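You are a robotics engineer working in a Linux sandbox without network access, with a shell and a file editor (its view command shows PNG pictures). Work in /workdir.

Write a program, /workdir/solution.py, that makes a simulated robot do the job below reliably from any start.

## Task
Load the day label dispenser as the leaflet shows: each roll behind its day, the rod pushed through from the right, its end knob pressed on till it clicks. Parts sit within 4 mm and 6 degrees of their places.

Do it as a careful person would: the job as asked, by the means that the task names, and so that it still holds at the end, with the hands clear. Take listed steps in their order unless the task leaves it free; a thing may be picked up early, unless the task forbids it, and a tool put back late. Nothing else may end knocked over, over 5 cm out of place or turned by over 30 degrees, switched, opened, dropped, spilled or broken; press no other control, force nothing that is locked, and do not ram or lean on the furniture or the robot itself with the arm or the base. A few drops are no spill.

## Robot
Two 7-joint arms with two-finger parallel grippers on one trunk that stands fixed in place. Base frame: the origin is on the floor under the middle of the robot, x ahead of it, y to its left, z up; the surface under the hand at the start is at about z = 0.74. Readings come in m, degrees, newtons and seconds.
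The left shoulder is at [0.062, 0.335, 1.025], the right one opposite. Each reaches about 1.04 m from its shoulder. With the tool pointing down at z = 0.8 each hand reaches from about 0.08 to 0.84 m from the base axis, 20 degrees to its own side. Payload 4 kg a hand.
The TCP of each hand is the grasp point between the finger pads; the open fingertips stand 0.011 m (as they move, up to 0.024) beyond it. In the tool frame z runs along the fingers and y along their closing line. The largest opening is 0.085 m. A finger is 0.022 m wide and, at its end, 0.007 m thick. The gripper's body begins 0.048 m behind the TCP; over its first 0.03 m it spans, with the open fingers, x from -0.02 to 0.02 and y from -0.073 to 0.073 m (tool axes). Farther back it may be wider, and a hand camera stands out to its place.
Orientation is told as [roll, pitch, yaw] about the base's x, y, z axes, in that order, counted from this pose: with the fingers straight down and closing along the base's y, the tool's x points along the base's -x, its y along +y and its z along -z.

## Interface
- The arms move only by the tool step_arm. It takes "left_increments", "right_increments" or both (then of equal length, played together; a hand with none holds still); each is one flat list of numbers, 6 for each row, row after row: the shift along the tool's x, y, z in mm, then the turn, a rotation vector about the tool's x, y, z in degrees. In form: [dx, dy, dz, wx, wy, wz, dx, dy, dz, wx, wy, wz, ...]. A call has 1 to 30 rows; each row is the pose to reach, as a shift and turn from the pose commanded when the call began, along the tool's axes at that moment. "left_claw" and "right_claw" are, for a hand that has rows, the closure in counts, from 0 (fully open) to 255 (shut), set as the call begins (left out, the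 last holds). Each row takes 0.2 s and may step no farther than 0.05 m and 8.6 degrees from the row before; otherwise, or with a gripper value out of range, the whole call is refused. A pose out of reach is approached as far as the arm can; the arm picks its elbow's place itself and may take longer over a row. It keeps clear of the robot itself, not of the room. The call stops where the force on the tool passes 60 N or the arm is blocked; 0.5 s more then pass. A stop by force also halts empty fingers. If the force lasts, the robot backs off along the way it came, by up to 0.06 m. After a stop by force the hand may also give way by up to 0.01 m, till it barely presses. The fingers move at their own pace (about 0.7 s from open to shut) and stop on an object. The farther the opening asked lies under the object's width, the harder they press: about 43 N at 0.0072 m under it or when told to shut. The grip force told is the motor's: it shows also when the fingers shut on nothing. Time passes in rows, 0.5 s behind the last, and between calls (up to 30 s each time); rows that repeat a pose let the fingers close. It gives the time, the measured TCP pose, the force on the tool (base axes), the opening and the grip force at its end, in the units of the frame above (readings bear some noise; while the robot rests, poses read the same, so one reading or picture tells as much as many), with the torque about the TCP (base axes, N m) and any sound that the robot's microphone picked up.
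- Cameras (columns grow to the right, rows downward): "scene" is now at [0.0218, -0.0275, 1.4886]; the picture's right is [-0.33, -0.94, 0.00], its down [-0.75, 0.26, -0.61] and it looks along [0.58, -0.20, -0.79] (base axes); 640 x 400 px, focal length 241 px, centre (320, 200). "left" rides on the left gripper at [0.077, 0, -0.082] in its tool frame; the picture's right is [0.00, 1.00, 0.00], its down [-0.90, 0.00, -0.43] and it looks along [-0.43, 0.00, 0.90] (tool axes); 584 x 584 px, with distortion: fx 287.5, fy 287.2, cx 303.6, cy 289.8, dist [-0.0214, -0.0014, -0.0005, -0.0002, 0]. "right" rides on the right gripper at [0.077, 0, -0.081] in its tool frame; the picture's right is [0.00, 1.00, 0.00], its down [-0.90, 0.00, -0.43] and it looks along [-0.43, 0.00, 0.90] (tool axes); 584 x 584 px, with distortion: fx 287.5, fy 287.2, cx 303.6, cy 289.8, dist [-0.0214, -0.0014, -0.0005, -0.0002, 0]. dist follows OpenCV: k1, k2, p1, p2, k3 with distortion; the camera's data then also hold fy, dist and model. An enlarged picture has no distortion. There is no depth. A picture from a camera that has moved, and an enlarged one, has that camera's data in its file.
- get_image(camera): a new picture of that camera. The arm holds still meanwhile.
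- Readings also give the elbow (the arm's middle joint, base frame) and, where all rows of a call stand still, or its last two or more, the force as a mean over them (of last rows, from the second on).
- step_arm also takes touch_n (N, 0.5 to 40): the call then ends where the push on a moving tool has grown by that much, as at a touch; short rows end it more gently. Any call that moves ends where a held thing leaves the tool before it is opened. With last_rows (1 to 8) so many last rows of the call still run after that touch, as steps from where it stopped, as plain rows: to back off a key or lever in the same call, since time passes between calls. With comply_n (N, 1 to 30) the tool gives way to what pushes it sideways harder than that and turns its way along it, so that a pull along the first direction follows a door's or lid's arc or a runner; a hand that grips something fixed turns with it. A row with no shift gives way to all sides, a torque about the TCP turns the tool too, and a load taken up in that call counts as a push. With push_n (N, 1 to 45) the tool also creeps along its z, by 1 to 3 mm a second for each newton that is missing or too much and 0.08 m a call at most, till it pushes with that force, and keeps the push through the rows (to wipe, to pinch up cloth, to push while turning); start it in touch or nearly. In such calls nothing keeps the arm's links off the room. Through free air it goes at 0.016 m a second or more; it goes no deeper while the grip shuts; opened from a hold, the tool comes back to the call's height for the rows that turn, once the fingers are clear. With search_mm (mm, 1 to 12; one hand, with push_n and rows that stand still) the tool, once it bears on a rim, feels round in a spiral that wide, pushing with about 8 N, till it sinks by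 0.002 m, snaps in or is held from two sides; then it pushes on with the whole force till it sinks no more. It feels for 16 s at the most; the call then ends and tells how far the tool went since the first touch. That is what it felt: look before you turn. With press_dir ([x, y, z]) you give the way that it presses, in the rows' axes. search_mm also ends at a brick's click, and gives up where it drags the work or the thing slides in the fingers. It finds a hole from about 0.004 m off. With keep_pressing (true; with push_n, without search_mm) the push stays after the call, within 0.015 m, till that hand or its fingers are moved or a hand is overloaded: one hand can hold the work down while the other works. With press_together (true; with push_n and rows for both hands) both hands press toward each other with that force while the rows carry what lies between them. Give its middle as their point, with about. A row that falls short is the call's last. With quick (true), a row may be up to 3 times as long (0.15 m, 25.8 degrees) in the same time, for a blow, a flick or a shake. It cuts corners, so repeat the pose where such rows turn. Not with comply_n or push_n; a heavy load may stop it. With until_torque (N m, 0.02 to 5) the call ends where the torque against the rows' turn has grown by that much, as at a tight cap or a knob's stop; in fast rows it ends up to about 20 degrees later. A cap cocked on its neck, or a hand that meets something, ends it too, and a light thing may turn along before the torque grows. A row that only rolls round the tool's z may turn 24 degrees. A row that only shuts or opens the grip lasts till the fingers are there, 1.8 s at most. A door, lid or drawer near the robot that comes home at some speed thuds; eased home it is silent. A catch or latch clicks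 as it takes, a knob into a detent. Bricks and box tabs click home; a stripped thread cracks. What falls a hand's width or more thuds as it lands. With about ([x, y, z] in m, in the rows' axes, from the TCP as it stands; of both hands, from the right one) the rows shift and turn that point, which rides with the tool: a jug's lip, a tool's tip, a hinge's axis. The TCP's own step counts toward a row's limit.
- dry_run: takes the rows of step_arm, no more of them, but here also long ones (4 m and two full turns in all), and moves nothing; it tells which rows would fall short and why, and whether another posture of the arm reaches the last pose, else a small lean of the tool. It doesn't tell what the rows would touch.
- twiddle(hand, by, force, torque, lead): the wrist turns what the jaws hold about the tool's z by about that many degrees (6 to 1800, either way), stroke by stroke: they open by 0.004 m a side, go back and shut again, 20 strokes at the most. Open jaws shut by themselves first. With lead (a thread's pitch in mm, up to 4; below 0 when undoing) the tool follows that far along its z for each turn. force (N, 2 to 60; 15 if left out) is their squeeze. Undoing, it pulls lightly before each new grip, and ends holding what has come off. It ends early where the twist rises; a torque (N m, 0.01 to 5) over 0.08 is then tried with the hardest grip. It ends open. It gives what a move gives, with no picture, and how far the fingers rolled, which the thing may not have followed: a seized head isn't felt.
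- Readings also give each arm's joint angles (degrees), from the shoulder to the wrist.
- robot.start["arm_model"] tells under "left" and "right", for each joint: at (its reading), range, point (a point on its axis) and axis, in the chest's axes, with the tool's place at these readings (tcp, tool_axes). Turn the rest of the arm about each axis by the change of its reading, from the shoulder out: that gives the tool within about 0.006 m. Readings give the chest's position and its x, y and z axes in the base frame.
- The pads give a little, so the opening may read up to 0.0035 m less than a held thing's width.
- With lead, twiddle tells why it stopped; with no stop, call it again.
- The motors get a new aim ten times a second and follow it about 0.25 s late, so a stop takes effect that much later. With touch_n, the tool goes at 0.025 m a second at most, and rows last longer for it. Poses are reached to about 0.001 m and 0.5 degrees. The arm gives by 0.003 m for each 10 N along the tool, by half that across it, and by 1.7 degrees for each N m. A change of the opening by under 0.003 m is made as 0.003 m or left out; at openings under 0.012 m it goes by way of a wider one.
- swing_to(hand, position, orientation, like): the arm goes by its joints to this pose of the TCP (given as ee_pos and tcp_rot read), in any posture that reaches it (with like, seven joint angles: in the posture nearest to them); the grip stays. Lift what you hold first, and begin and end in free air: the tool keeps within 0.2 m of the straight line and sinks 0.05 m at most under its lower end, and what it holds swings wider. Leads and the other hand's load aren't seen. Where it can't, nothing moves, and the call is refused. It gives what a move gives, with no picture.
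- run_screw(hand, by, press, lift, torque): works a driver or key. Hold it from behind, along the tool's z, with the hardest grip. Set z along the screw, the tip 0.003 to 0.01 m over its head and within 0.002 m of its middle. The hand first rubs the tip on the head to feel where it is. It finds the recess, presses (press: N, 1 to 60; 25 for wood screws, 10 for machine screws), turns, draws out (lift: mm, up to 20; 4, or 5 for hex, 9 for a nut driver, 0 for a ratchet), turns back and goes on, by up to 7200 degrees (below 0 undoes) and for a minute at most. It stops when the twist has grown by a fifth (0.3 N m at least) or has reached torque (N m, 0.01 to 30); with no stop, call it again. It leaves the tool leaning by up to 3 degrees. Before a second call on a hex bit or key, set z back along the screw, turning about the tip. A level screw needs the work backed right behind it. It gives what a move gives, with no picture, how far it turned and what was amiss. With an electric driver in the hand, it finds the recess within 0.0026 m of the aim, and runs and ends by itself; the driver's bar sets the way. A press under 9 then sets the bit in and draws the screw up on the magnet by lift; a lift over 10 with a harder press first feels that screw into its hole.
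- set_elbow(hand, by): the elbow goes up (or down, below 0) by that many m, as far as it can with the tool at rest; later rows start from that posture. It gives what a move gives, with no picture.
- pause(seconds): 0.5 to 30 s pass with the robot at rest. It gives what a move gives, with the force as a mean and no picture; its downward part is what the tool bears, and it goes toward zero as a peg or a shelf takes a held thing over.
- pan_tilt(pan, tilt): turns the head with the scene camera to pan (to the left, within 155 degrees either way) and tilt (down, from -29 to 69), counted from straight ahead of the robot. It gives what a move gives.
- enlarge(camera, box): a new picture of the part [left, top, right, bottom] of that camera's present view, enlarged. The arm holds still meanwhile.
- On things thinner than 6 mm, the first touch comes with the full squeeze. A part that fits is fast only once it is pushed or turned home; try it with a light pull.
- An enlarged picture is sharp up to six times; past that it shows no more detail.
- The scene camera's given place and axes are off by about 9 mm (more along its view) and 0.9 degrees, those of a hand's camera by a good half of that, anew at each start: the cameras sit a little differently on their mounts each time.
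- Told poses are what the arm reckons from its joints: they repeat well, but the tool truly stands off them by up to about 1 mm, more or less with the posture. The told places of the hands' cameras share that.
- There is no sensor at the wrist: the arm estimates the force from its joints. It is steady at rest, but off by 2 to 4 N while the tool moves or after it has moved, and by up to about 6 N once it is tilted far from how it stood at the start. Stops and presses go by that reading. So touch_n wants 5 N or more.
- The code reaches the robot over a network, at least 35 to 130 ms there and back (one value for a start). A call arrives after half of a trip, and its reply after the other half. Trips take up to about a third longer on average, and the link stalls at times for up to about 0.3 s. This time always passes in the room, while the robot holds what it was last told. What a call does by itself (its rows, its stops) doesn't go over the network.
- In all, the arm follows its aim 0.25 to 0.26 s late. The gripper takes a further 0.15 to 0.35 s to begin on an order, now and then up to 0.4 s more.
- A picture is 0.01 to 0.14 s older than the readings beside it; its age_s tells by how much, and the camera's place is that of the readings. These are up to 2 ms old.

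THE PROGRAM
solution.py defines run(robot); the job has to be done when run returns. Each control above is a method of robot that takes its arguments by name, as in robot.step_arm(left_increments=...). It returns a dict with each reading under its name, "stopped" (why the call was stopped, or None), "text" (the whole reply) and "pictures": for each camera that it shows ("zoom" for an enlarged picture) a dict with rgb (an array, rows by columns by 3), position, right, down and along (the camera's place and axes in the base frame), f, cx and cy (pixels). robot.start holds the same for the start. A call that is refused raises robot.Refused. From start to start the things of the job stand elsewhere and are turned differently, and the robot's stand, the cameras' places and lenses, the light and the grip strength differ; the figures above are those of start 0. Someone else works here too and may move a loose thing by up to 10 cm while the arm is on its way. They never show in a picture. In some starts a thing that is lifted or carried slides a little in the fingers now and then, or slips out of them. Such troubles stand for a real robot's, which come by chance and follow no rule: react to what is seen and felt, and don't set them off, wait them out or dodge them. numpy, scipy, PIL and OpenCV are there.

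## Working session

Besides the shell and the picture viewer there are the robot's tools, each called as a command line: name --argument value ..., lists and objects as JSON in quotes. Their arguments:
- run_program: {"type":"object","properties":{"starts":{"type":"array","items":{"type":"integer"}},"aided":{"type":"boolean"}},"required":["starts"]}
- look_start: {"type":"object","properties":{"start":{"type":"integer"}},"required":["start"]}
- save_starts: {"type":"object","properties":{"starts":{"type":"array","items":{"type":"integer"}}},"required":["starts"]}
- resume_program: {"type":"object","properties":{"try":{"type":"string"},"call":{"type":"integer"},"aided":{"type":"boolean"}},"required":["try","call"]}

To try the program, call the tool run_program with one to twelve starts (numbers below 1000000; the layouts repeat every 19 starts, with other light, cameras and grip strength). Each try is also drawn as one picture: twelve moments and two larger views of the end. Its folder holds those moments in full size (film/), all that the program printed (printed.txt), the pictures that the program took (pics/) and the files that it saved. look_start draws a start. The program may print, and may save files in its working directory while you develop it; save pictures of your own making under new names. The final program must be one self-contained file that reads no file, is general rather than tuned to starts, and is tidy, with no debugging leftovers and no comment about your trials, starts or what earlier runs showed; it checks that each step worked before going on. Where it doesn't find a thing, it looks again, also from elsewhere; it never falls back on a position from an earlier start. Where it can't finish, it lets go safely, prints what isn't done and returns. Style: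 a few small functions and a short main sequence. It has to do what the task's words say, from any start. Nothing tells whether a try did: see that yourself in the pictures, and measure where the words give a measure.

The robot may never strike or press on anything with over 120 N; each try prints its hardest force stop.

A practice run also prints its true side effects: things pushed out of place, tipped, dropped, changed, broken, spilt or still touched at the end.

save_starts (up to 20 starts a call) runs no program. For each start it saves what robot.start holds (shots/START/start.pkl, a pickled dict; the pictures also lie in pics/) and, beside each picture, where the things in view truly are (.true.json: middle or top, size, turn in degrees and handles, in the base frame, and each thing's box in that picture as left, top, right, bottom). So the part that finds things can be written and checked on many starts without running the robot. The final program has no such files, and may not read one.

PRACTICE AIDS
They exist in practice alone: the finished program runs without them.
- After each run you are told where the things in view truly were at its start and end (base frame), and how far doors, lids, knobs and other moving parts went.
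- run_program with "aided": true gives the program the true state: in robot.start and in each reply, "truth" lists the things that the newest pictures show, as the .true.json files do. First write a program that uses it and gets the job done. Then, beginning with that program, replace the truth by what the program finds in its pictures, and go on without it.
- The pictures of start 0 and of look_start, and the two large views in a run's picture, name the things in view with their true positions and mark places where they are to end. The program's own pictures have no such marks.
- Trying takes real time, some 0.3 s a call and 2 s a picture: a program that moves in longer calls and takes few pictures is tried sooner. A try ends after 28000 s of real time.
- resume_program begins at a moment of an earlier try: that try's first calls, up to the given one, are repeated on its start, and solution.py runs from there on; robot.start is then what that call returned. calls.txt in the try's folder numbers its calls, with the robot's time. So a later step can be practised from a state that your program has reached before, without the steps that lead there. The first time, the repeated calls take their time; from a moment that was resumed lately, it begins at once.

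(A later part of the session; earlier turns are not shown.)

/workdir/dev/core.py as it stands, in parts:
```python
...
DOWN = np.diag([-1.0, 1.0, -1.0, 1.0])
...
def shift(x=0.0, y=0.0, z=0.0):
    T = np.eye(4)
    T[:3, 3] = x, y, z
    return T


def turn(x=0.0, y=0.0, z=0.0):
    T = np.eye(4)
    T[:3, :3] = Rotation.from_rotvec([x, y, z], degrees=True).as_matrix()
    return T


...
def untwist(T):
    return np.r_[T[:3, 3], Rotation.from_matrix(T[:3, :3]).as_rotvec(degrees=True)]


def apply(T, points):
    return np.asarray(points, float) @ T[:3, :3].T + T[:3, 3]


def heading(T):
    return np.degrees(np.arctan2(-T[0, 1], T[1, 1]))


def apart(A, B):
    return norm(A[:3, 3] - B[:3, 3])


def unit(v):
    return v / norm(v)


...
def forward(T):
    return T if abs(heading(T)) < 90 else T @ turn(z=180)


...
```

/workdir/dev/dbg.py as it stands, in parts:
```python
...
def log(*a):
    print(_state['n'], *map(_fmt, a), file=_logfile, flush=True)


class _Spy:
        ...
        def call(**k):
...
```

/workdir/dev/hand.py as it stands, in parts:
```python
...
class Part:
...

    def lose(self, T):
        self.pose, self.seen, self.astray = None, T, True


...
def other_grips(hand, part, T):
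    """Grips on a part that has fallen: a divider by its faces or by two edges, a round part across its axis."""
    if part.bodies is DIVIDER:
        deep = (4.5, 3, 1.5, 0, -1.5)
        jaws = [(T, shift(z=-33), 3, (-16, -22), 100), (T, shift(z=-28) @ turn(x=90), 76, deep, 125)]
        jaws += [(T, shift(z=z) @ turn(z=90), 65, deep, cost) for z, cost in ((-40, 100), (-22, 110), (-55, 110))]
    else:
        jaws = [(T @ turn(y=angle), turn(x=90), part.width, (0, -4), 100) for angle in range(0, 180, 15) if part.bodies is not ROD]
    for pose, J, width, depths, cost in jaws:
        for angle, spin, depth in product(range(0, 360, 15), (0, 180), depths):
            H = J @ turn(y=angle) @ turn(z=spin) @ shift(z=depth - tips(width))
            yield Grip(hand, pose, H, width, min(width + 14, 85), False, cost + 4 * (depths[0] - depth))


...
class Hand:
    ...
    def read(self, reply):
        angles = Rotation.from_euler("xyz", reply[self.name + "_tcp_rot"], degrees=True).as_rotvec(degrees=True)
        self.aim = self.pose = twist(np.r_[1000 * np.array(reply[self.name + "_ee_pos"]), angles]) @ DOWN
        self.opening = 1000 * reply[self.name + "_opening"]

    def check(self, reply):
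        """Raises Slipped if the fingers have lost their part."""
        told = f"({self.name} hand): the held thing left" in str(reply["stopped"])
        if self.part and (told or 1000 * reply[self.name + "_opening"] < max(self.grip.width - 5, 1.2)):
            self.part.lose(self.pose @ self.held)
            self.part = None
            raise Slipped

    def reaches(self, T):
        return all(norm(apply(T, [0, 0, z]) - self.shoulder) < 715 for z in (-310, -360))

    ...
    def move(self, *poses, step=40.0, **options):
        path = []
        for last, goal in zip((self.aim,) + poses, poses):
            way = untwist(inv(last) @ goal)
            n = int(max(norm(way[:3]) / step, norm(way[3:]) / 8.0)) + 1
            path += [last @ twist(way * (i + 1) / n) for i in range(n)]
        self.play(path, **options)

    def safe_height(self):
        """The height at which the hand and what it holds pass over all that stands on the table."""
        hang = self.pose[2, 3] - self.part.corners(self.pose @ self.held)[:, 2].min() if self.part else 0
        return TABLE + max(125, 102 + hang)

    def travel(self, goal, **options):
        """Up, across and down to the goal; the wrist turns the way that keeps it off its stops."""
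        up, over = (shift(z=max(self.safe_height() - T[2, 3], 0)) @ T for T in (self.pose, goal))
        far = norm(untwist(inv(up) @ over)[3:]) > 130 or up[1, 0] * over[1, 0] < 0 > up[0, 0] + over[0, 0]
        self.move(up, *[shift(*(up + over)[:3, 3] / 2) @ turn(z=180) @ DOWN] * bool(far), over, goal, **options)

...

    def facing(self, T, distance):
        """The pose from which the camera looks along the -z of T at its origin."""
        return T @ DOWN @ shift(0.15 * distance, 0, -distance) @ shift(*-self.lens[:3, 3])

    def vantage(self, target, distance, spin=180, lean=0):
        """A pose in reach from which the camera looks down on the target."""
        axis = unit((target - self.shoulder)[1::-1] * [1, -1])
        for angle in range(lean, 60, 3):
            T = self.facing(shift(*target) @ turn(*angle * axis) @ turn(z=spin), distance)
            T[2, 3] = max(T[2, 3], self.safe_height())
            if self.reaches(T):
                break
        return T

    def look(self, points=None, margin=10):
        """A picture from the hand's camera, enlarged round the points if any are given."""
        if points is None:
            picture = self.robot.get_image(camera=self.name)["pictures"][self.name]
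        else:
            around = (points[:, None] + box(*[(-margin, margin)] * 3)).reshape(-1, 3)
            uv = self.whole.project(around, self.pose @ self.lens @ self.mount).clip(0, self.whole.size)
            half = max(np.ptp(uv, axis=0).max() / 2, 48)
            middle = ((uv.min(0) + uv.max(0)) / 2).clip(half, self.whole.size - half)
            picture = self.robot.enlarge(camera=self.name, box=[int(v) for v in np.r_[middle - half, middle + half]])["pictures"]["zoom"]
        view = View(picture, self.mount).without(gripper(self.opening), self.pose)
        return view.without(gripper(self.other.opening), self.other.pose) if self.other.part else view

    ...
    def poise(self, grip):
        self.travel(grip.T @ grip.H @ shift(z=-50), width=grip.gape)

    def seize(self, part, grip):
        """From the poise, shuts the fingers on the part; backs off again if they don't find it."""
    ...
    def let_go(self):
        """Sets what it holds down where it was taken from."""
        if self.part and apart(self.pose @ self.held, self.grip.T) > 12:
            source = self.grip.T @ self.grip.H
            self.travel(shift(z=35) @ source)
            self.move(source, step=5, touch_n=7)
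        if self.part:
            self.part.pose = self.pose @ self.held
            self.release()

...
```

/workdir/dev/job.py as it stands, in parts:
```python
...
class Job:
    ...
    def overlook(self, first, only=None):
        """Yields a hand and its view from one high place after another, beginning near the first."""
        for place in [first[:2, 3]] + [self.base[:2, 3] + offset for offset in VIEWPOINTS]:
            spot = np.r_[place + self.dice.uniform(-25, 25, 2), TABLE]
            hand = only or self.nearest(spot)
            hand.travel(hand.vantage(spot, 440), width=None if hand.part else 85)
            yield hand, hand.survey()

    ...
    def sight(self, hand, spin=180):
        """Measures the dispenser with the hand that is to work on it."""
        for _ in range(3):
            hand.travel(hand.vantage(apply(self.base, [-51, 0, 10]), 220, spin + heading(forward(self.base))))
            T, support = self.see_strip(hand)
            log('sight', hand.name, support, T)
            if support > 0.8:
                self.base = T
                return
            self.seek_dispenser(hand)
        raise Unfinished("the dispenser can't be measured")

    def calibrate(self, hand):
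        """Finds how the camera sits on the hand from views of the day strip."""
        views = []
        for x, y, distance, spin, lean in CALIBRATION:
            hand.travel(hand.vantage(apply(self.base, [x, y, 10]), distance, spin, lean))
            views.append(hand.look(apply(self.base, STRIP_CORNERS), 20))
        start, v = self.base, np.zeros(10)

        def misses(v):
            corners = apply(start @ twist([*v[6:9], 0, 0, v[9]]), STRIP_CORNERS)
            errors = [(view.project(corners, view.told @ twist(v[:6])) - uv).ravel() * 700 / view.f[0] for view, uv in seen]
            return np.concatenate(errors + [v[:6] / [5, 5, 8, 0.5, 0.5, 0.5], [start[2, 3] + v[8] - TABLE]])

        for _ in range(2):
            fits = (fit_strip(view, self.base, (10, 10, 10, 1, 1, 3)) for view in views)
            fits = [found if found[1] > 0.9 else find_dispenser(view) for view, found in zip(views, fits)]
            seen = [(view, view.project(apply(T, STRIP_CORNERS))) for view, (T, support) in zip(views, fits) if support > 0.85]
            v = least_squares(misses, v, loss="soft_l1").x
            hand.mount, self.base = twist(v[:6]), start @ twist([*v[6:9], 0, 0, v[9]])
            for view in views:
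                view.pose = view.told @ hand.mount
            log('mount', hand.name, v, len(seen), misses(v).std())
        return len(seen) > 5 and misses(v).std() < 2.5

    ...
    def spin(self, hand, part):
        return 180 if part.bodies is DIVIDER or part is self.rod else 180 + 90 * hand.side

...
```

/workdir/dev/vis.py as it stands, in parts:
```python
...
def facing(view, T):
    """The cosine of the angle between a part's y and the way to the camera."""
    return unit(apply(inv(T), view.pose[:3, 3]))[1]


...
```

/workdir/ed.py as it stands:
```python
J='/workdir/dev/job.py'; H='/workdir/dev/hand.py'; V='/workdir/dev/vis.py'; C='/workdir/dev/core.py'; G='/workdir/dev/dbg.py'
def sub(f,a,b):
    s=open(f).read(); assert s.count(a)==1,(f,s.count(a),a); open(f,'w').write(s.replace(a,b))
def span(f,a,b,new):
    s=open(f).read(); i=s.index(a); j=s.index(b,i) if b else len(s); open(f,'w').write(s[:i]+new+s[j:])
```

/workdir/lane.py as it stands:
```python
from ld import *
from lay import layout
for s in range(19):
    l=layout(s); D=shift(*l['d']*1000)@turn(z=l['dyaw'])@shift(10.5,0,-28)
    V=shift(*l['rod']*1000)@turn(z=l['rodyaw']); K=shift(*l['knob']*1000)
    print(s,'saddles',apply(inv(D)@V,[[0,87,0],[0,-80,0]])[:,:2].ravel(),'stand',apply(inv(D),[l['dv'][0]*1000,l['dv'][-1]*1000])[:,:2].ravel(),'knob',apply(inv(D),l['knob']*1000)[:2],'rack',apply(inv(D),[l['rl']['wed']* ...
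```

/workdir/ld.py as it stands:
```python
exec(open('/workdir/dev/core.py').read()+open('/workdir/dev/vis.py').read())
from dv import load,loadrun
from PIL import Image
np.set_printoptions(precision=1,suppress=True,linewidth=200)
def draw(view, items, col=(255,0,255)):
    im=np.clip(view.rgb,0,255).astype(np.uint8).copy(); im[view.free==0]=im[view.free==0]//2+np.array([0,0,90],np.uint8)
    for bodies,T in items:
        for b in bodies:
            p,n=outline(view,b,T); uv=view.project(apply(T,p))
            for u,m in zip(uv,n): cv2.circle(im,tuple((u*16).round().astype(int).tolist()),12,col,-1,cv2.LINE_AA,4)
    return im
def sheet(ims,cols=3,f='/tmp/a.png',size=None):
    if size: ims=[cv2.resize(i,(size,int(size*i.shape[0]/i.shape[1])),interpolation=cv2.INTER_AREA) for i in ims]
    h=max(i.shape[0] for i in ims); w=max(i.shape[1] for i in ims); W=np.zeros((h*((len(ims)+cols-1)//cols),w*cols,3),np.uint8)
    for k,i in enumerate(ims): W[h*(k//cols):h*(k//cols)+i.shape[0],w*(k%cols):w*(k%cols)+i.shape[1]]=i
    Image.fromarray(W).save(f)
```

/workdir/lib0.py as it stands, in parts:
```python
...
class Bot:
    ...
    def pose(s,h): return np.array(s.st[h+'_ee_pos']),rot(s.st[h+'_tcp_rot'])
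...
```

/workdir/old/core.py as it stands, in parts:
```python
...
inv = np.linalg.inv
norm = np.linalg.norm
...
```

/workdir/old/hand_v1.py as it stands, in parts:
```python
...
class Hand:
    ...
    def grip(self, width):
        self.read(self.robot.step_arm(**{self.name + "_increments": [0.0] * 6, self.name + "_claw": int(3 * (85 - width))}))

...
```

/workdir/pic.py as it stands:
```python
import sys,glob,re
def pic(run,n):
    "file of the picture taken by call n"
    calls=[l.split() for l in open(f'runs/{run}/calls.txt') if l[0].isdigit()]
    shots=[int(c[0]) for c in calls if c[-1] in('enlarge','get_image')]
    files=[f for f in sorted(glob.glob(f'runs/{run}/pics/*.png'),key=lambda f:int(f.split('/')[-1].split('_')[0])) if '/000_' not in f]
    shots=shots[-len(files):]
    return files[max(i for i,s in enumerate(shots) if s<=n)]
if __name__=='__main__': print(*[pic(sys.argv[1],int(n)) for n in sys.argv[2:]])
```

```bash
cd /workdir; sed -n 271,520p dev/job.py; cat dev/dbg.py dev/drop.py dev/t.py
```

```text
            hand = self.call(grip.hand)
            if hand is not sighted and grip.usual:
                self.sight(sighted := hand, self.spin(hand, part))
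            hand.poise(grip)
            T, support = self.refine(hand, part, grip.T)
            log('hover', part.name, hand.name, grip.width, grip.cost, support, T, inv(grip.T) @ T)
            if support < (0.6 if part.astray else 0.7):
                part.lose(grip.T)
                continue
            part.pose = T
            grip = self.choose(part, [hand], failed)
            if grip is None or norm(untwist(inv(hand.pose) @ grip.T @ grip.H @ shift(z=-50))) > 22:
                continue
            if not hand.seize(part, grip):
                failed.append(grip.T @ grip.H)
                self.dislodge(part)
                continue
            hand.move(shift(z=20) @ hand.pose, step=8)
            for _ in range(3):
                hand = hand if hand.grip.usual else self.pass_over(hand)
            if hand.grip.usual:
                if hand is not sighted:
                    self.sight(self.call(hand), self.spin(hand, part))
                return hand
            self.let_go()
        raise Unfinished(f"the {part.name} can't be picked up")

    def spin(self, hand, part):
        return 180 if part.bodies is DIVIDER or part is self.rod else 180 + 90 * hand.side

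    def pass_over(self, giver):
        """The other hand takes the part over in a better grip; gives the hand that holds it then."""
        taker, part = giver.other, giver.part
        giver.move(shift(z=max(giver.safe_height() - giver.pose[2, 3], 0)) @ giver.pose)
        if giver.grip.width > 10:
            self.adopt(giver, *measure(giver.look(part.corners(giver.pose @ giver.held), 20), part, giver.slides(), (3, 3, 3, 4, 4, 4)))
        own, place = inv(giver.held), shift(min(self.base[0, 3], 600), np.clip(self.base[1, 3], -50, 50), TABLE + 165)
        hulls = [ConvexHull(apply(own, body)) for body in gripper(giver.grip.width) + [CAMERA]]
        plans = []
        for grip in self.grips(taker, part, np.eye(4)):
            T = place @ meeting(*[own, grip.T @ grip.H][::giver.side])
            plans.append((grip.cost + giver.strain(T @ own) + taker.strain(T @ grip.T @ grip.H)
                          + abs(90 - between(own[:3, 2], (grip.T @ grip.H)[:3, 2])) * 2, T, grip))
        for cost, T, grip in sorted(plans, key=lambda plan: plan[0]):
            if cost < np.inf and not any(intrudes(grip.T @ grip.H, width, hulls) for width in (grip.gape, grip.width)):
                self.call(giver).travel(T @ own)
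                grip.T = giver.pose @ giver.held @ grip.T
                taker.poise(grip)
                found, support = self.refine(taker, part, grip.T)
                log('pass', cost, grip.width, grip.usual, support, inv(grip.T) @ found)
                grip.T = found if support > 0.75 and part.bodies is not DIVIDER else grip.T
                if not taker.seize(part, grip):
                    return giver
                grip.T, grip.H = giver.grip.T, inv(giver.grip.T) @ taker.pose
                giver.release()
                return taker
        log('no pass')
        return giver

    # ------------------------------------------------------------ putting them in

    def adopt(self, hand, T, support):
        log('held', hand.part.name, support, hand.opening, inv(hand.pose @ hand.held) @ T)
        if support > 0.55:
            hand.held = inv(hand.pose) @ T
        return support > 0.55

    def regard(self, hand, doubt=False):
        """Measures how the part sits in the fingers."""
        part, T = hand.part, hand.pose @ hand.held
        if part.bodies is DIVIDER:
            view = hand.look(apply(T, DIVIDER_EDGE[0]), 30)
            found, support = fit_held_divider(view, T)
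            if doubt or support < 0.7 or apart(found, T) > 1.3:
                log('doubt', support, inv(T) @ found)
                other = hand.other
                other.travel(other.facing(shift(*T[:3, 3]) @ turn(z=heading(self.base) + 20 * other.side) @ turn(x=-50 * other.side)
                                          @ turn(z=180 + 90 * other.side), 330))
                self.adopt(hand, *measure(other.look(part.corners(T), 30), part, hand.slides(), (4, 0, 4, 0, 5, 0)))
                other.park()
                found, support = fit_held_divider(view, hand.pose @ hand.held)
            return self.adopt(hand, found, support) or doubt
        view = hand.look(part.corners(T), 15)
        if part is self.rod:
            head, _ = best_fit(view, ROD[:1], [T @ shift(0, y, z) for y in (-4, 0, 4) for z in (-4, 0, 4)], (0.5, 2, 2, 1, 0, 0))
            guesses = [head @ turn(droop, 0, yaw) for droop in np.arange(-8, 4, 0.5) for yaw in (-0.6, 0, 0.6)]
            return self.adopt(hand, *best_fit(view, ROD, guesses, (0.5, 1, 1, 2, 0, 1)))
        return self.adopt(hand, *measure(view, part, hand.slides(), (0.5, 4, 4, 4, 0, 0.5)))

    def seat_for(self, hand, *also):
        """Where the held part belongs, a round one rolled about its axis as the arm's reach asks."""
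        part, seat = hand.part, self.base @ hand.part.seat
        if part.bodies is DIVIDER:
            return seat
        wanted = seat @ grasp(hand, part, least_lean(hand, part, seat, *also))
        return seat @ turn(y=untwist(inv(seat) @ wanted @ hand.held)[4])

    def lower(self, hand):
        """Feels for the mouth of the slot or bay, and lets the part down into it."""
        part, down, seat = hand.part, DOWN[:3, 2], self.seat_for(hand)
        above, entry = (25, 15) if part.bodies is DIVIDER else (82, 68)
        if part.bodies is ROLL:
            fingertips = apply(inv(self.base) @ hand.holding(seat), box((-11, 11), (-32, 32), [tips(part.width)]))
            seat = shift(z=max(32.5 - fingertips[:, 2].min(), 0)) @ seat
        hand.move(hand.holding(shift(z=above + 12) @ seat), step=15)
        hand.feed(shift(z=above) @ seat, down, 4)
        for hop in HOPS:
            aim = shift(*self.base[:3, :2] @ hop) @ seat
            hand.move(hand.holding(shift(z=above) @ aim))
            short = hand.feed(shift(z=entry) @ aim, down, 2)
            log('hop', hop, short)
            if short < 2:
                short = hand.feed(aim, down, 4)
                log('lower', part.name, short, inv(self.base @ part.seat) @ hand.pose @ hand.held)
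                return short < (3 if part.bodies is DIVIDER else 45)
        return False

    def load(self, part):
        hand = self.pick(part)
        for tried in range(3):
            hand.travel(hand.holding(shift(z=50 if part.bodies is DIVIDER else 92) @ self.seat_for(hand)))
            T, support = self.see_strip(hand)
            log('strip', support, inv(self.base) @ T)
            if tried or support < 0.5 or apart(T, self.base) > 3:
                self.sight(hand, self.spin(hand, part))
                hand.travel(hand.holding(shift(z=50 if part.bodies is DIVIDER else 92) @ self.seat_for(hand)))
            if self.regard(hand, tried or part.astray) and self.lower(hand):
                hand.release()
                part.pose = None
                return

    def in_place(self, part):
        """Looks whether a divider or roll sits where it belongs."""
        seat = self.base @ part.seat
        hand = min(self.hands, key=lambda hand: apart(hand.pose, seat))
        aside = -15 if part.bodies is DIVIDER else 0
        self.call(hand).travel(hand.vantage(apply(seat, [-20, aside, 0]), 150, self.spin(hand, part) + heading(self.base)))
        view = hand.look(part.corners(seat), 20)
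        heights, slack = ((0, 10, 20), 4) if part.bodies is DIVIDER else ([0], 0)
        T, support = measure(view, part, [seat @ shift(x, y, z) for x in (0, -3, 3) for y in (0, -1.5, 1.5) for z in heights], (3, 2, slack, 2, 0, 2))
        log('check', part.name, support, inv(seat) @ T)
        return support > 0.55 and apart(T, seat) < 5

    def thread(self, rod):
        """Pushes the rod through from the right, while the left hand holds the dispenser."""
        hand, way = self.pick(rod), self.base[:3, 1]
        seat = self.seat_for(hand, self.base @ rod.seat @ shift(y=-250))
        hand.travel(hand.holding(shift(*self.base[:3, :3] @ [24, -252, 10]) @ seat))
        if not (self.hold_case(self.left, 113) and self.regard(hand)):
            return False
        bush = self.base @ shift(0, -113, 38)
        guesses = [bush @ shift(x, 0, z) for x in range(-9, 10, 3) for z in range(-6, 7, 3)]
        T, support = best_fit(hand.survey(apply(bush, BUSH[0]), 15), BUSH, guesses, (3, 0, 3, 0, 0, 0), 1)
        log('bush', support, inv(bush) @ T)
        if support < 0.6:
            return False
        seat = shift(*(T - bush)[:3, 3]) @ seat
        outside = hand.holding(shift(*-248 * way) @ seat)
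        hand.move(outside, step=10)
        short = 228 + hand.feed(shift(*-228 * way) @ seat, way, 1.5)
        for x, z in HOPS:
            steer = T @ turn(x=np.degrees(z / max(240 - short, 60)), z=np.degrees(x / max(240 - short, 60))) @ inv(T)
            if x or z:
                hand.move(hand.holding(steer @ shift(*-(short + 9) * way) @ seat), step=5)
            short = hand.feed(steer @ seat, way, 4)
            log('rod', (x, z), short)
            if short < 2:
                rod.pose = hand.pose @ hand.held
                self.home = Grip(hand, rod.pose, inv(hand.held), rod.width, rod.width + rod.play)
                hand.release()
                return True
        hand.move(outside, step=10)
        return False

    def pinch(self, way, distance):
        """Moves both hands toward each other along the way."""
        count = int(abs(distance) / 4) + 1
        steps = {hand.name + "_increments": [float(v) for i in range(1, count + 1) for v in
                                             np.r_[way @ hand.pose[:3, :3] * hand.side * distance * i / count, 0, 0, 0]] for hand in self.hands}
        reply = self.robot.step_arm(**steps)
        for hand in self.hands:
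            hand.read(reply)
        return reply

    def press(self, way):
        """Squeezes knob and rod together till the knob clicks, then eases off."""
        for pressed in range(1, 30):
            reply = self.pinch(way, 1.2)
            clicked = "snap" in str(reply.get("heard")) or "click" in str(reply.get("heard"))
            if clicked or np.dot(reply["left_wrist_force"], way) < -36:
                break
        log('press', pressed, clicked)
        self.pinch(way, -1.2 * pressed - 2)
        return clicked

    def cap(self, knob):
        """Presses the knob on from the left, while the right hand holds the rod."""
        hand, way = self.pick(knob), -self.base[:3, 1]
        seat = self.seat_for(hand)
        hand.travel(hand.holding(shift(*-26 * way) @ seat))
        self.right.poise(self.home)
        if not (self.right.seize(self.rod, self.home) and self.regard(hand)):
            return False
        for x, z in HOPS:
            aim = shift(*self.base[:3, :3] @ [x, 0, z]) @ seat
            hand.move(hand.holding(shift(*-18 * way) @ aim), step=5)
            short = hand.feed(aim, way, 1.5)
            log('touch', (x, z), short)
            if short < 4 and self.press(way):
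                hand.release()
                return True
        hand.move(hand.holding(shift(*-26 * way) @ seat), step=5)
        return False

    def mount(self, part, step):
        """Repeats a step until its part is in place."""
        for _ in range(6):
            done = False
            with suppress(Slipped):
                done = step(part)
            self.let_go()
            if done or step == self.load and self.in_place(part):
                part.pose = self.base @ part.seat
                self.waiting.remove(part)
                return
            part.astray, part.seen = True, self.base @ part.seat if part.seen is None else part.seen
        raise Unfinished(f"the {part.name} doesn't go into its place")


def run(robot):
    job = Job(robot)
    _state['job'] = job
    try:
        job.prepare()
        job.align()
        _keep(job)
        for part in job.dividers + job.rolls:
            job.mount(part, job.load)
            _keep(job)
        job.mount(job.rod, job.thread)
        _keep(job)
        job.mount(job.knob, job.cap)
    except (Unfinished, robot.Refused) as reason:
        job.let_go()
        print(f"Stopped: {reason}. Not in place: {', '.join(part.name for part in job.waiting)}.")
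    for hand in job.hands:
        hand.park()


# ---- development only
_state = {'reply': None, 'n': 0}


def _fmt(v):
    if isinstance(v, np.ndarray) and v.shape == (4, 4):
        return _fmt(untwist(v))
    if isinstance(v, (np.ndarray, list, tuple)):
        return '[' + ' '.join(_fmt(x) for x in v) + ']'
    if isinstance(v, (float, np.floating)):
        return f'{v:.2f}' if abs(v) < 1.5 else f'{v:.1f}'
    return str(v)


_logfile = open('log.txt', 'w')


def log(*a):
    print(_state['n'], *map(_fmt, a), file=_logfile, flush=True)


class _Spy:
    def __init__(self, robot):
        self.robot, self.start, self.Refused = robot, robot.start, robot.Refused
        self.last = {}

    def __getattr__(self, name):
        def call(**k):
            r = getattr(self.robot, name)(**k)
            _state['n'] += 1
            if r.get('stopped') and ('touch_n' not in k or 'touch' not in r['stopped'] and 'force' not in r['stopped']):
                log('STOP', name, r['stopped'][:200])
            for line in r['text'].splitlines():
                if any(w in line.lower() for w in ('sound', 'click', 'thud', 'heard')):
                    log('SOUND', line[:200])
            _watch(r)
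            if name in ('enlarge', 'get_image') and r.get('truth'):
                print(_state['n'], [(t['name'], t['centre'], t['yaw'], t['tilt']) for t in r['truth']], file=_truthfile, flush=True)
            return r
        return call


_truthfile = open('truth.txt', 'w')
_run = run


def run(robot):
    _run(_Spy(robot))


def _keep(job):
    import pickle
    state = dict(base=job.base, mounts=[h.mount for h in job.hands], poses=[p.pose for p in job.parts],
                 waiting=[job.parts.index(p) for p in job.waiting], home=(job.home.T, job.home.H) if job.home else None)
    pickle.dump(state, open(f"state{_state['n']:03d}.pkl", 'wb'))


def _restore(robot, path):
    import pickle
    state = pickle.load(open(path, 'rb'))
    job = _state['job'] = Job(robot)
    job.base, job.waiting = state['base'], [job.parts[i] for i in state['waiting']]
    for h, m in zip(job.hands, state['mounts']):
        h.mount = m
    for p, T in zip(job.parts, state['poses']):
        p.pose = T
    if state['home']:
        job.home = Grip(job.right, *state['home'], 23, 39)
    return job


def _watch(r):
    job = _state.get('job')
    for hand in job.hands if job and r.get('truth') and 'left_ee_pos' in r else ():
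        if hand.part:
            probe = copy(hand)
            probe.read(r)
            T = probe.pose @ hand.held
            mid = apply(T, [0, 0, -28] if hand.part.bodies is DIVIDER else [0, 120, 0] if hand.part.bodies is ROD else [0, 0, 0])
            kind = {'divider': 'roll divider', 'rod': 'dispenser rod', 'dispenser': 'xx'}.get(hand.part.name.split()[0], hand.part.name.lower().split()[0])
            near = [t for t in r['truth'] if kind in t['name'] and 'pad' not in t['name'] and 'rest' not in t['name']]
            if near:
                t = min(near, key=lambda t: norm(1000 * np.array(t['centre']) - mid))
                off = 1000 * np.array(t['centre']) - mid
                last = _state.get(hand.name, np.zeros(3))
                if norm(off) > 4 and norm(off - last) > 3:
                    log('TRUE', hand.part.name, 'off', off, 'at', 1000 * np.array(t['centre']), t['yaw'], t['tilt'], probe.opening)
                _state[hand.name] = off


_play = Hand.play
_dice = np.random.default_rng()
_armed = set()
KINDS = (DIVIDER, ROLL, ROD, KNOB)


def _dropping(self, path, width=None, **options):
    part = self.part
    if part and part.name in _armed and len(path) > 5 and not options and apart(path[-1], path[0]) > 60:
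        _armed.discard(part.name)
        k = int(_dice.integers(1, len(path) - 1))
        _play(self, path[:k])
        T, grip = self.pose @ self.held, self.grip
        self.part = None
        _play(self, path[k:k + 4], grip.width + 9)
        _play(self, [self.aim], max(grip.width - 8, 0))
        log('DROP', part.name, k, len(path), T)
        part.lose(T)
        raise Slipped
    _play(self, path, width, **options)


Hand.play = _dropping
_mount = Job.mount


def _mounting(self, part, step):
    if any(part.bodies is kind for kind in KINDS) and _dice.random() < CHANCE:
        _armed.add(part.name)
    n = _state['n']
    _mount(self, part, step)
    log('MOUNTED', part.name, _state['n'] - n)


Job.mount = _mounting
CHANCE = 0.6
def _run(robot):
    job = Job(robot)
    _state['job'] = job
    job.prepare()
    truth = robot.get_image(camera='scene')['truth']
    for part in [job.rod] + job.dividers + job.rolls + [job.knob]:
        if part.pose is None:
            job.seek(part)
        mid = apply(part.pose, [0, 0, -28] if part.bodies is DIVIDER else [0, 120, 0] if part.bodies is ROD else [0, 0, 0])
        t = min(truth, key=lambda t: norm(1000 * np.array(t['centre']) - mid))
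        log('FOUND', part.name, t['name'], 1000 * np.array(t['centre']) - mid, part.astray)
```

View /workdir/start0/pics/000_scene.png

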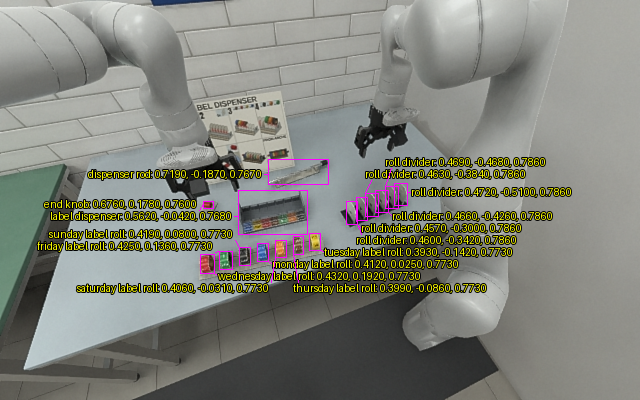

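```bash
cd /workdir; cat lg.py rv.py lay.py; ls runs | tail -40; python lane.py; nproc
```

```text
"compact log: python lg.py run lo hi"
import sys,re
run=sys.argv[1]; lo=int(sys.argv[2]) if len(sys.argv)>2 else 0; hi=int(sys.argv[3]) if len(sys.argv)>3 else 10**6
skip=sys.argv[4].split(',') if len(sys.argv)>4 else []
def short(m):
    x=float(m[0]); return (f'{x:.0f}' if abs(x)>=3 else f'{x:.1f}').replace('-0.0','0').replace('0.0','0')
for l in open(f'runs/{run}/log.txt'):
    n,k=l.split()[:2]
    if not lo<=int(n)<=hi or k in skip or k in('mount','hop','sight','strip'): continue
    if k=='spot' and float(re.search(r' (\d\.\d\d) ',l)[1])<.7: continue
    l=re.sub(r'\[.*\]',lambda m:re.sub(r'-?\d+\.\d+',short,m[0]),l.rstrip())
    print(l.replace('divider','d').replace(' roll','').replace('; the commanded pose is now the measured one','')[:150])
exec(open('/workdir/ld.py').read())
import re
from pic import pic
def mounts(run):
    m={}
    for l in open(f'/workdir/runs/{run}/log.txt'):
        k=re.match(r'\d+ mount (\w+) \[(.*?)\]',l)
        if k: m[k[1]]=twist(np.array([float(x) for x in k[2].split()])[:6])
    return m
def view(run,n,hand=None):
    f=pic(run,n); p=load(f); k=p['name'].split('_')[1]
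    return View(p,mounts(run)[hand or k])
import json,numpy as np
def things(s):
    T={}
    for c in ['scene','left','right']:
        for t in json.load(open(f'shots/{s}/pics/000_{c}.true.json'))['things']: T[(t['name'],tuple(t['centre']))]=t
    return list(T.values())
def layout(s):
    T=things(s); g=lambda n:[t for t in T if n in t['name']]
    d=g('label dispenser')[0]; yaw=(d['yaw']+90+90)%180-90
    dv=sorted(g('divider'),key=lambda t:-t['centre'][1])
    rl={t['name'][:3]:np.array(t['centre']) for t in g('label roll')}
    a=rl['wed']-rl['tue']; ry=np.degrees(np.arctan2(-a[0],a[1]))
    rod=g('rod')[0]; kn=g('knob')[0]
    return dict(d=np.array(d['centre']),dyaw=yaw,dv=[np.array(t['centre']) for t in dv],vyaw=dv[0]['yaw']+90,rl=rl,ryaw=ry,rod=np.array(rod['centre']),rodyaw=(rod['yaw']+90)%180-90,knob=np.array(kn['centre']),kyaw=kn['yaw'])
017_start0
018_start1
018_start2
018_start4
018_start6
018_start7
018_start9
019_start1
019_start10
019_start11
019_start12
019_start2
019_start4
019_start6
019_start7
020_start6
020_start7
020_start9
021_start114
021_start115
021_start116
021_start117
021_start118
021_start119
021_start120
021_start121
021_start122
021_start123
022_start124
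022_start125
022_start126
022_start127
022_start128
022_start7
023_start124
023_start125
023_start126
023_start127
023_start7
024_start125
0 saddles [ 138.1  -48.6  172.9 -211.9] stand [ -97.2 -264.7  -67.6 -473.1] knob [ 87.9 227.4] rack [-156.5  224.4 -172.1 -111.5]
1 saddles [  67.6 -184.8  158.6 -324.9] stand [ -12.6 -251.    -1.4 -460.7] knob [ 24.7 227.9] rack [-176.6  152.1 -117.4 -178.7]
2 saddles [ 125.8 -230.2  128.7 -397.2] stand [ -74.5 -193.6  -91.5 -402.8] knob [127.  165.4] rack [-162.4  223.4 -153.8 -112.7]
3 saddles [  11.5 -216.4   43.3 -380.4] stand [ -97.9 -220.2 -111.6 -429.8] knob [-89.2 161.4] rack [-233.7  202.3 -172.1 -127.7]
4 saddles [ 125.3 -177.2  168.6 -338.5] stand [ -40.8 -193.4   45.2 -384.6] knob [-68.4 295.1] rack [-193.1  251.  -161.8  -83.5]
5 saddles [  50.3 -270.8   -9.6 -426.7] stand [-103.7 -288.5 -147.5 -493.5] knob [-27.7 169.1] rack [-191.5  214.8 -170.  -120.8]
6 saddles [ 144.9 -125.7  193.7 -285.4] stand [ -95.8 -276.6   28.9 -445.9] knob [-17.1 190.9] rack [-175.9  285.8 -160.   -50.3]
7 saddles [ 200.3 -102.5  249.1 -262.2] stand [  51.1 -266.6  163.2 -444.2] knob [-79.  242.6] rack [-261.   186.6 -144.3 -128.5]
8 saddles [   0.6 -262.8  -42.6 -424.1] stand [-215.6 -237.8 -135.8 -431.8] knob [104.4 207. ] rack [-140.   299.9 -207.4  -28.9]
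9 saddles [ 142.9 -123.6  140.  -290.5] stand [  -6.2 -175.3  -24.1 -383.6] knob [ 22.9 226.8] rack [-160.7  247.9 -140.4  -87.7]
10 saddles [  65.4 -261.8   59.6 -428.7] stand [ -20.3 -222.8  -41.6 -432.2] knob [-36.7 225.1] rack [-179.7  283.1 -138.3  -49.6]
11 saddles [ 113.9 -204.8  171.  -361.8] stand [   4.3 -262.4  -54.5 -464.7] knob [ 40.8 244.6] rack [-204.   170.  -151.5 -161.9]
12 saddles [  95.4  -61.8  110.  -228.2] stand [-126.  -161.5  -94.  -369.1] knob [124.6 155.8] rack [-160.4  306.2 -181.7  -29.2]
13 saddles [  -7.4 -204.7   12.9 -370.4] stand [ -90.8 -161.5 -121.7 -369.4] knob [-44.3 262. ] rack [-165.3  326.  -165.4   -9.9]
14 saddles [  45.1 -180.5   42.2 -347.5] stand [-184.1 -126.3 -183.2 -335.5] knob [ 64.5 173.2] rack [-220.2  371.5 -180.7   38.1]
15 saddles [ 107.9 -193.5  145.4 -356.2] stand [ -73.1 -253.5   52.3 -421.5] knob [ -8.6 173.5] rack [-166.4  235.8 -139.3  -99.4]
16 saddles [ -67.2 -233.9 -174.5 -361.9] stand [-299.6  -47.3 -379.2 -241.8] knob [113.9 195.8] rack [ -62.7  321.1 -177.1    4.8]
17 saddles [ -18.5 -257.4   27.6 -417.9] stand [-110.5 -264.  -103.5 -474. ] knob [156.5 141. ] rack [-170.5  297.  -152.5  -38. ]
18 saddles [ 127.4 -190.8   81.4 -351.3] stand [-106.4 -165.9 -136.3 -373.9] knob [150.3 266.7] rack [-158.1  356.4 -163.2   20.1]
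2
```

```bash
cd /workdir; cp -r dev old/dev_$(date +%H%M); cat > e1.py <<'EOF'
from ed import *
# ---- hand
sub(H,'''        self.opening = 1000 * reply[self.name + "_opening"]

    def check''','''        self.opening, self.joints = 1000 * reply[self.name + "_opening"], reply[self.name + "_joint angles"]

    def check''')
span(H,'    def travel(self, goal','    def facing(self','''    def at(self, goal):
        return norm(untwist(inv(goal) @ self.pose)) < 5

    def cross(self, goal, **options):
        """Up, across and down to the goal; the wrist turns the way that keeps it off its stops."""
        up, over = (shift(z=max(self.safe_height() - T[2, 3], 0)) @ T for T in (self.pose, goal))
        far = norm(untwist(inv(up) @ over)[3:]) > 130 or up[1, 0] * over[1, 0] < 0 > up[0, 0] + over[0, 0]
        self.move(up, *[shift(*(up + over)[:3, 3] / 2) @ turn(z=180) @ DOWN] * bool(far), over, goal, **options)
        return self.at(goal)

    def rise(self, height):
        for _ in range(4):
            if self.pose[2, 3] < height - 5:
                self.move(shift(z=height - self.pose[2, 3]) @ self.pose)

    def unwind(self):
        """Swings the arm into an easy posture."""
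        self.rise(self.safe_height() + 60)
        place = [0.5, 0.15 * self.side, 0.98] if self.part else list(self.rest[:3, 3] / 1000)
        with suppress(self.robot.Refused):
            reply = self.robot.swing_to(hand=self.name, position=place, orientation=[0, 0, 180], like=[0, 20, 0, 90, 0, 70, 0])
            self.read(reply)
            self.check(reply)

    def travel(self, goal, **options):
        """Goes to the goal, by way of an easier posture if need be; tells whether it got there."""
        cramped = abs(self.joints[4]) > 75 or self.joints[5] < 10 or abs(self.joints[6]) > 165
        if not (cramped and self.other.at(self.other.rest)) and self.cross(goal, **options):
            return True
        log('unwind', self.name, self.joints, inv(goal) @ self.pose)
        self.unwind()
        return self.cross(goal, **options)

    def park(self):
        if not self.at(self.rest):
            self.travel(self.rest)

''')
span(H,'    def vantage(self','    def look(self','''    def hover(self, target, distance, spin=180, lean=0, **options):
        """Takes the camera to where it looks down on the target, leaning as much as the reach asks."""
        axis = unit((target - self.shoulder)[1::-1] * [1, -1])
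        for angle in range(lean, 60, 3):
            T = self.facing(shift(*target) @ turn(*angle * axis) @ turn(z=spin), distance)
            T[2, 3] = max(T[2, 3], self.safe_height())
            if self.reaches(T):
                break
        self.travel(T, **options)

''')
sub(H,'        self.travel(grip.T @ grip.H @ shift(z=-50), width=grip.gape)','        return self.travel(grip.T @ grip.H @ shift(z=-50), width=grip.gape)')
sub(H,'''        if self.part and apart(self.pose @ self.held, self.grip.T) > 12:
            source = self.grip.T @ self.grip.H
            self.travel(shift(z=35) @ source)
            self.move(source, step=5, touch_n=7)
''','''        if self.part and apart(self.pose @ self.held, self.grip.T) > 12:
            source = self.grip.T @ self.grip.H
            if self.travel(shift(z=35) @ source):
                self.move(source, step=5, touch_n=7)
''')
sub(H,'''    def lose(self, T):
        self.pose, self.seen, self.astray = None, T, True
''','''    def lose(self):
        """Keeps its last known pose only as the place to look first."""
        self.pose, self.seen, self.astray = None, self.seen if self.pose is None else self.pose, True
''')
sub(H,'''            self.part.lose(self.pose @ self.held)
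            self.part = None''','''            self.part.pose, self.part = self.pose @ self.held, None''')
sub(H,'product(range(0, 360, 15), (0, 180), depths)','product(range(0, 360, 6), (0, 180), depths)')
# ---- job
sub(J,'hand.travel(hand.vantage(spot, 440), width=None if hand.part else 85)','hand.hover(spot, 440, width=None if hand.part else 85)')
sub(J,'hand.travel(hand.vantage(apply(self.base, [-51, 0, 10]), 220, spin + heading(forward(self.base))))','hand.hover(apply(self.base, [-51, 0, 10]), 220, spin + heading(forward(self.base)))')
sub(J,'hand.travel(hand.vantage(apply(self.base, [x, y, 10]), distance, spin, lean))','hand.hover(apply(self.base, [x, y, 10]), distance, spin, lean)')
sub(J,'self.call(hand).travel(hand.vantage(apply(seat, [-20, aside, 0]), 150, self.spin(hand, part) + heading(self.base)))','self.call(hand).hover(apply(seat, [-20, aside, 0]), 150, self.spin(hand, part) + heading(self.base))')
sub(J,'''        hand.poise(grip)
        return hand.seize(self.case, grip)''','''        return hand.poise(grip) and hand.seize(self.case, grip)''')
EOF
python e1.py; grep -n "vantage\|\.lose(" dev/*.py | grep -v job0; sed -n 1,12p runs/023_start125/calls.txt | cut -c1-200; cat pic.py ld.py
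```

```text
dev/drop.py:20:        part.lose(T)
dev/job.py:211:                    hand.travel(hand.vantage(wanted.corners(T).mean(0), 190))
dev/job.py:257:        part.lose(T)
dev/job.py:277:                part.lose(grip.T)
1 1.1 s pause
2 1.2 s get_image
3 2.3 s pause
4 2.4 s get_image
5 16.1 s swing_to
6 22.9 s swing_to
7 25.7 s step_arm
8 25.8 s enlarge
9 27.4 s step_arm
10 27.5 s enlarge
11 29.5 s step_arm
12 29.6 s enlarge
import sys,glob,re
def pic(run,n):
    "file of the picture taken by call n"
    calls=[l.split() for l in open(f'runs/{run}/calls.txt') if l[0].isdigit()]
    shots=[int(c[0]) for c in calls if c[-1] in('enlarge','get_image')]
    files=[f for f in sorted(glob.glob(f'runs/{run}/pics/*.png'),key=lambda f:int(f.split('/')[-1].split('_')[0])) if '/000_' not in f]
    shots=shots[-len(files):]
    return files[max(i for i,s in enumerate(shots) if s<=n)]
if __name__=='__main__': print(*[pic(sys.argv[1],int(n)) for n in sys.argv[2:]])
exec(open('/workdir/dev/core.py').read()+open('/workdir/dev/vis.py').read())
from dv import load,loadrun
from PIL import Image
np.set_printoptions(precision=1,suppress=True,linewidth=200)
def draw(view, items, col=(255,0,255)):
    im=np.clip(view.rgb,0,255).astype(np.uint8).copy(); im[view.free==0]=im[view.free==0]//2+np.array([0,0,90],np.uint8)
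    for bodies,T in items:
        for b in bodies:
            p,n=outline(view,b,T); uv=view.project(apply(T,p))
            for u,m in zip(uv,n): cv2.circle(im,tuple((u*16).round().astype(int).tolist()),12,col,-1,cv2.LINE_AA,4)
    return im
def sheet(ims,cols=3,f='/tmp/a.png',size=None):
    if size: ims=[cv2.resize(i,(size,int(size*i.shape[0]/i.shape[1])),interpolation=cv2.INTER_AREA) for i in ims]
    h=max(i.shape[0] for i in ims); w=max(i.shape[1] for i in ims); W=np.zeros((h*((len(ims)+cols-1)//cols),w*cols,3),np.uint8)
    for k,i in enumerate(ims): W[h*(k//cols):h*(k//cols)+i.shape[0],w*(k%cols):w*(k%cols)+i.shape[1]]=i
    Image.fromarray(W).save(f)
```

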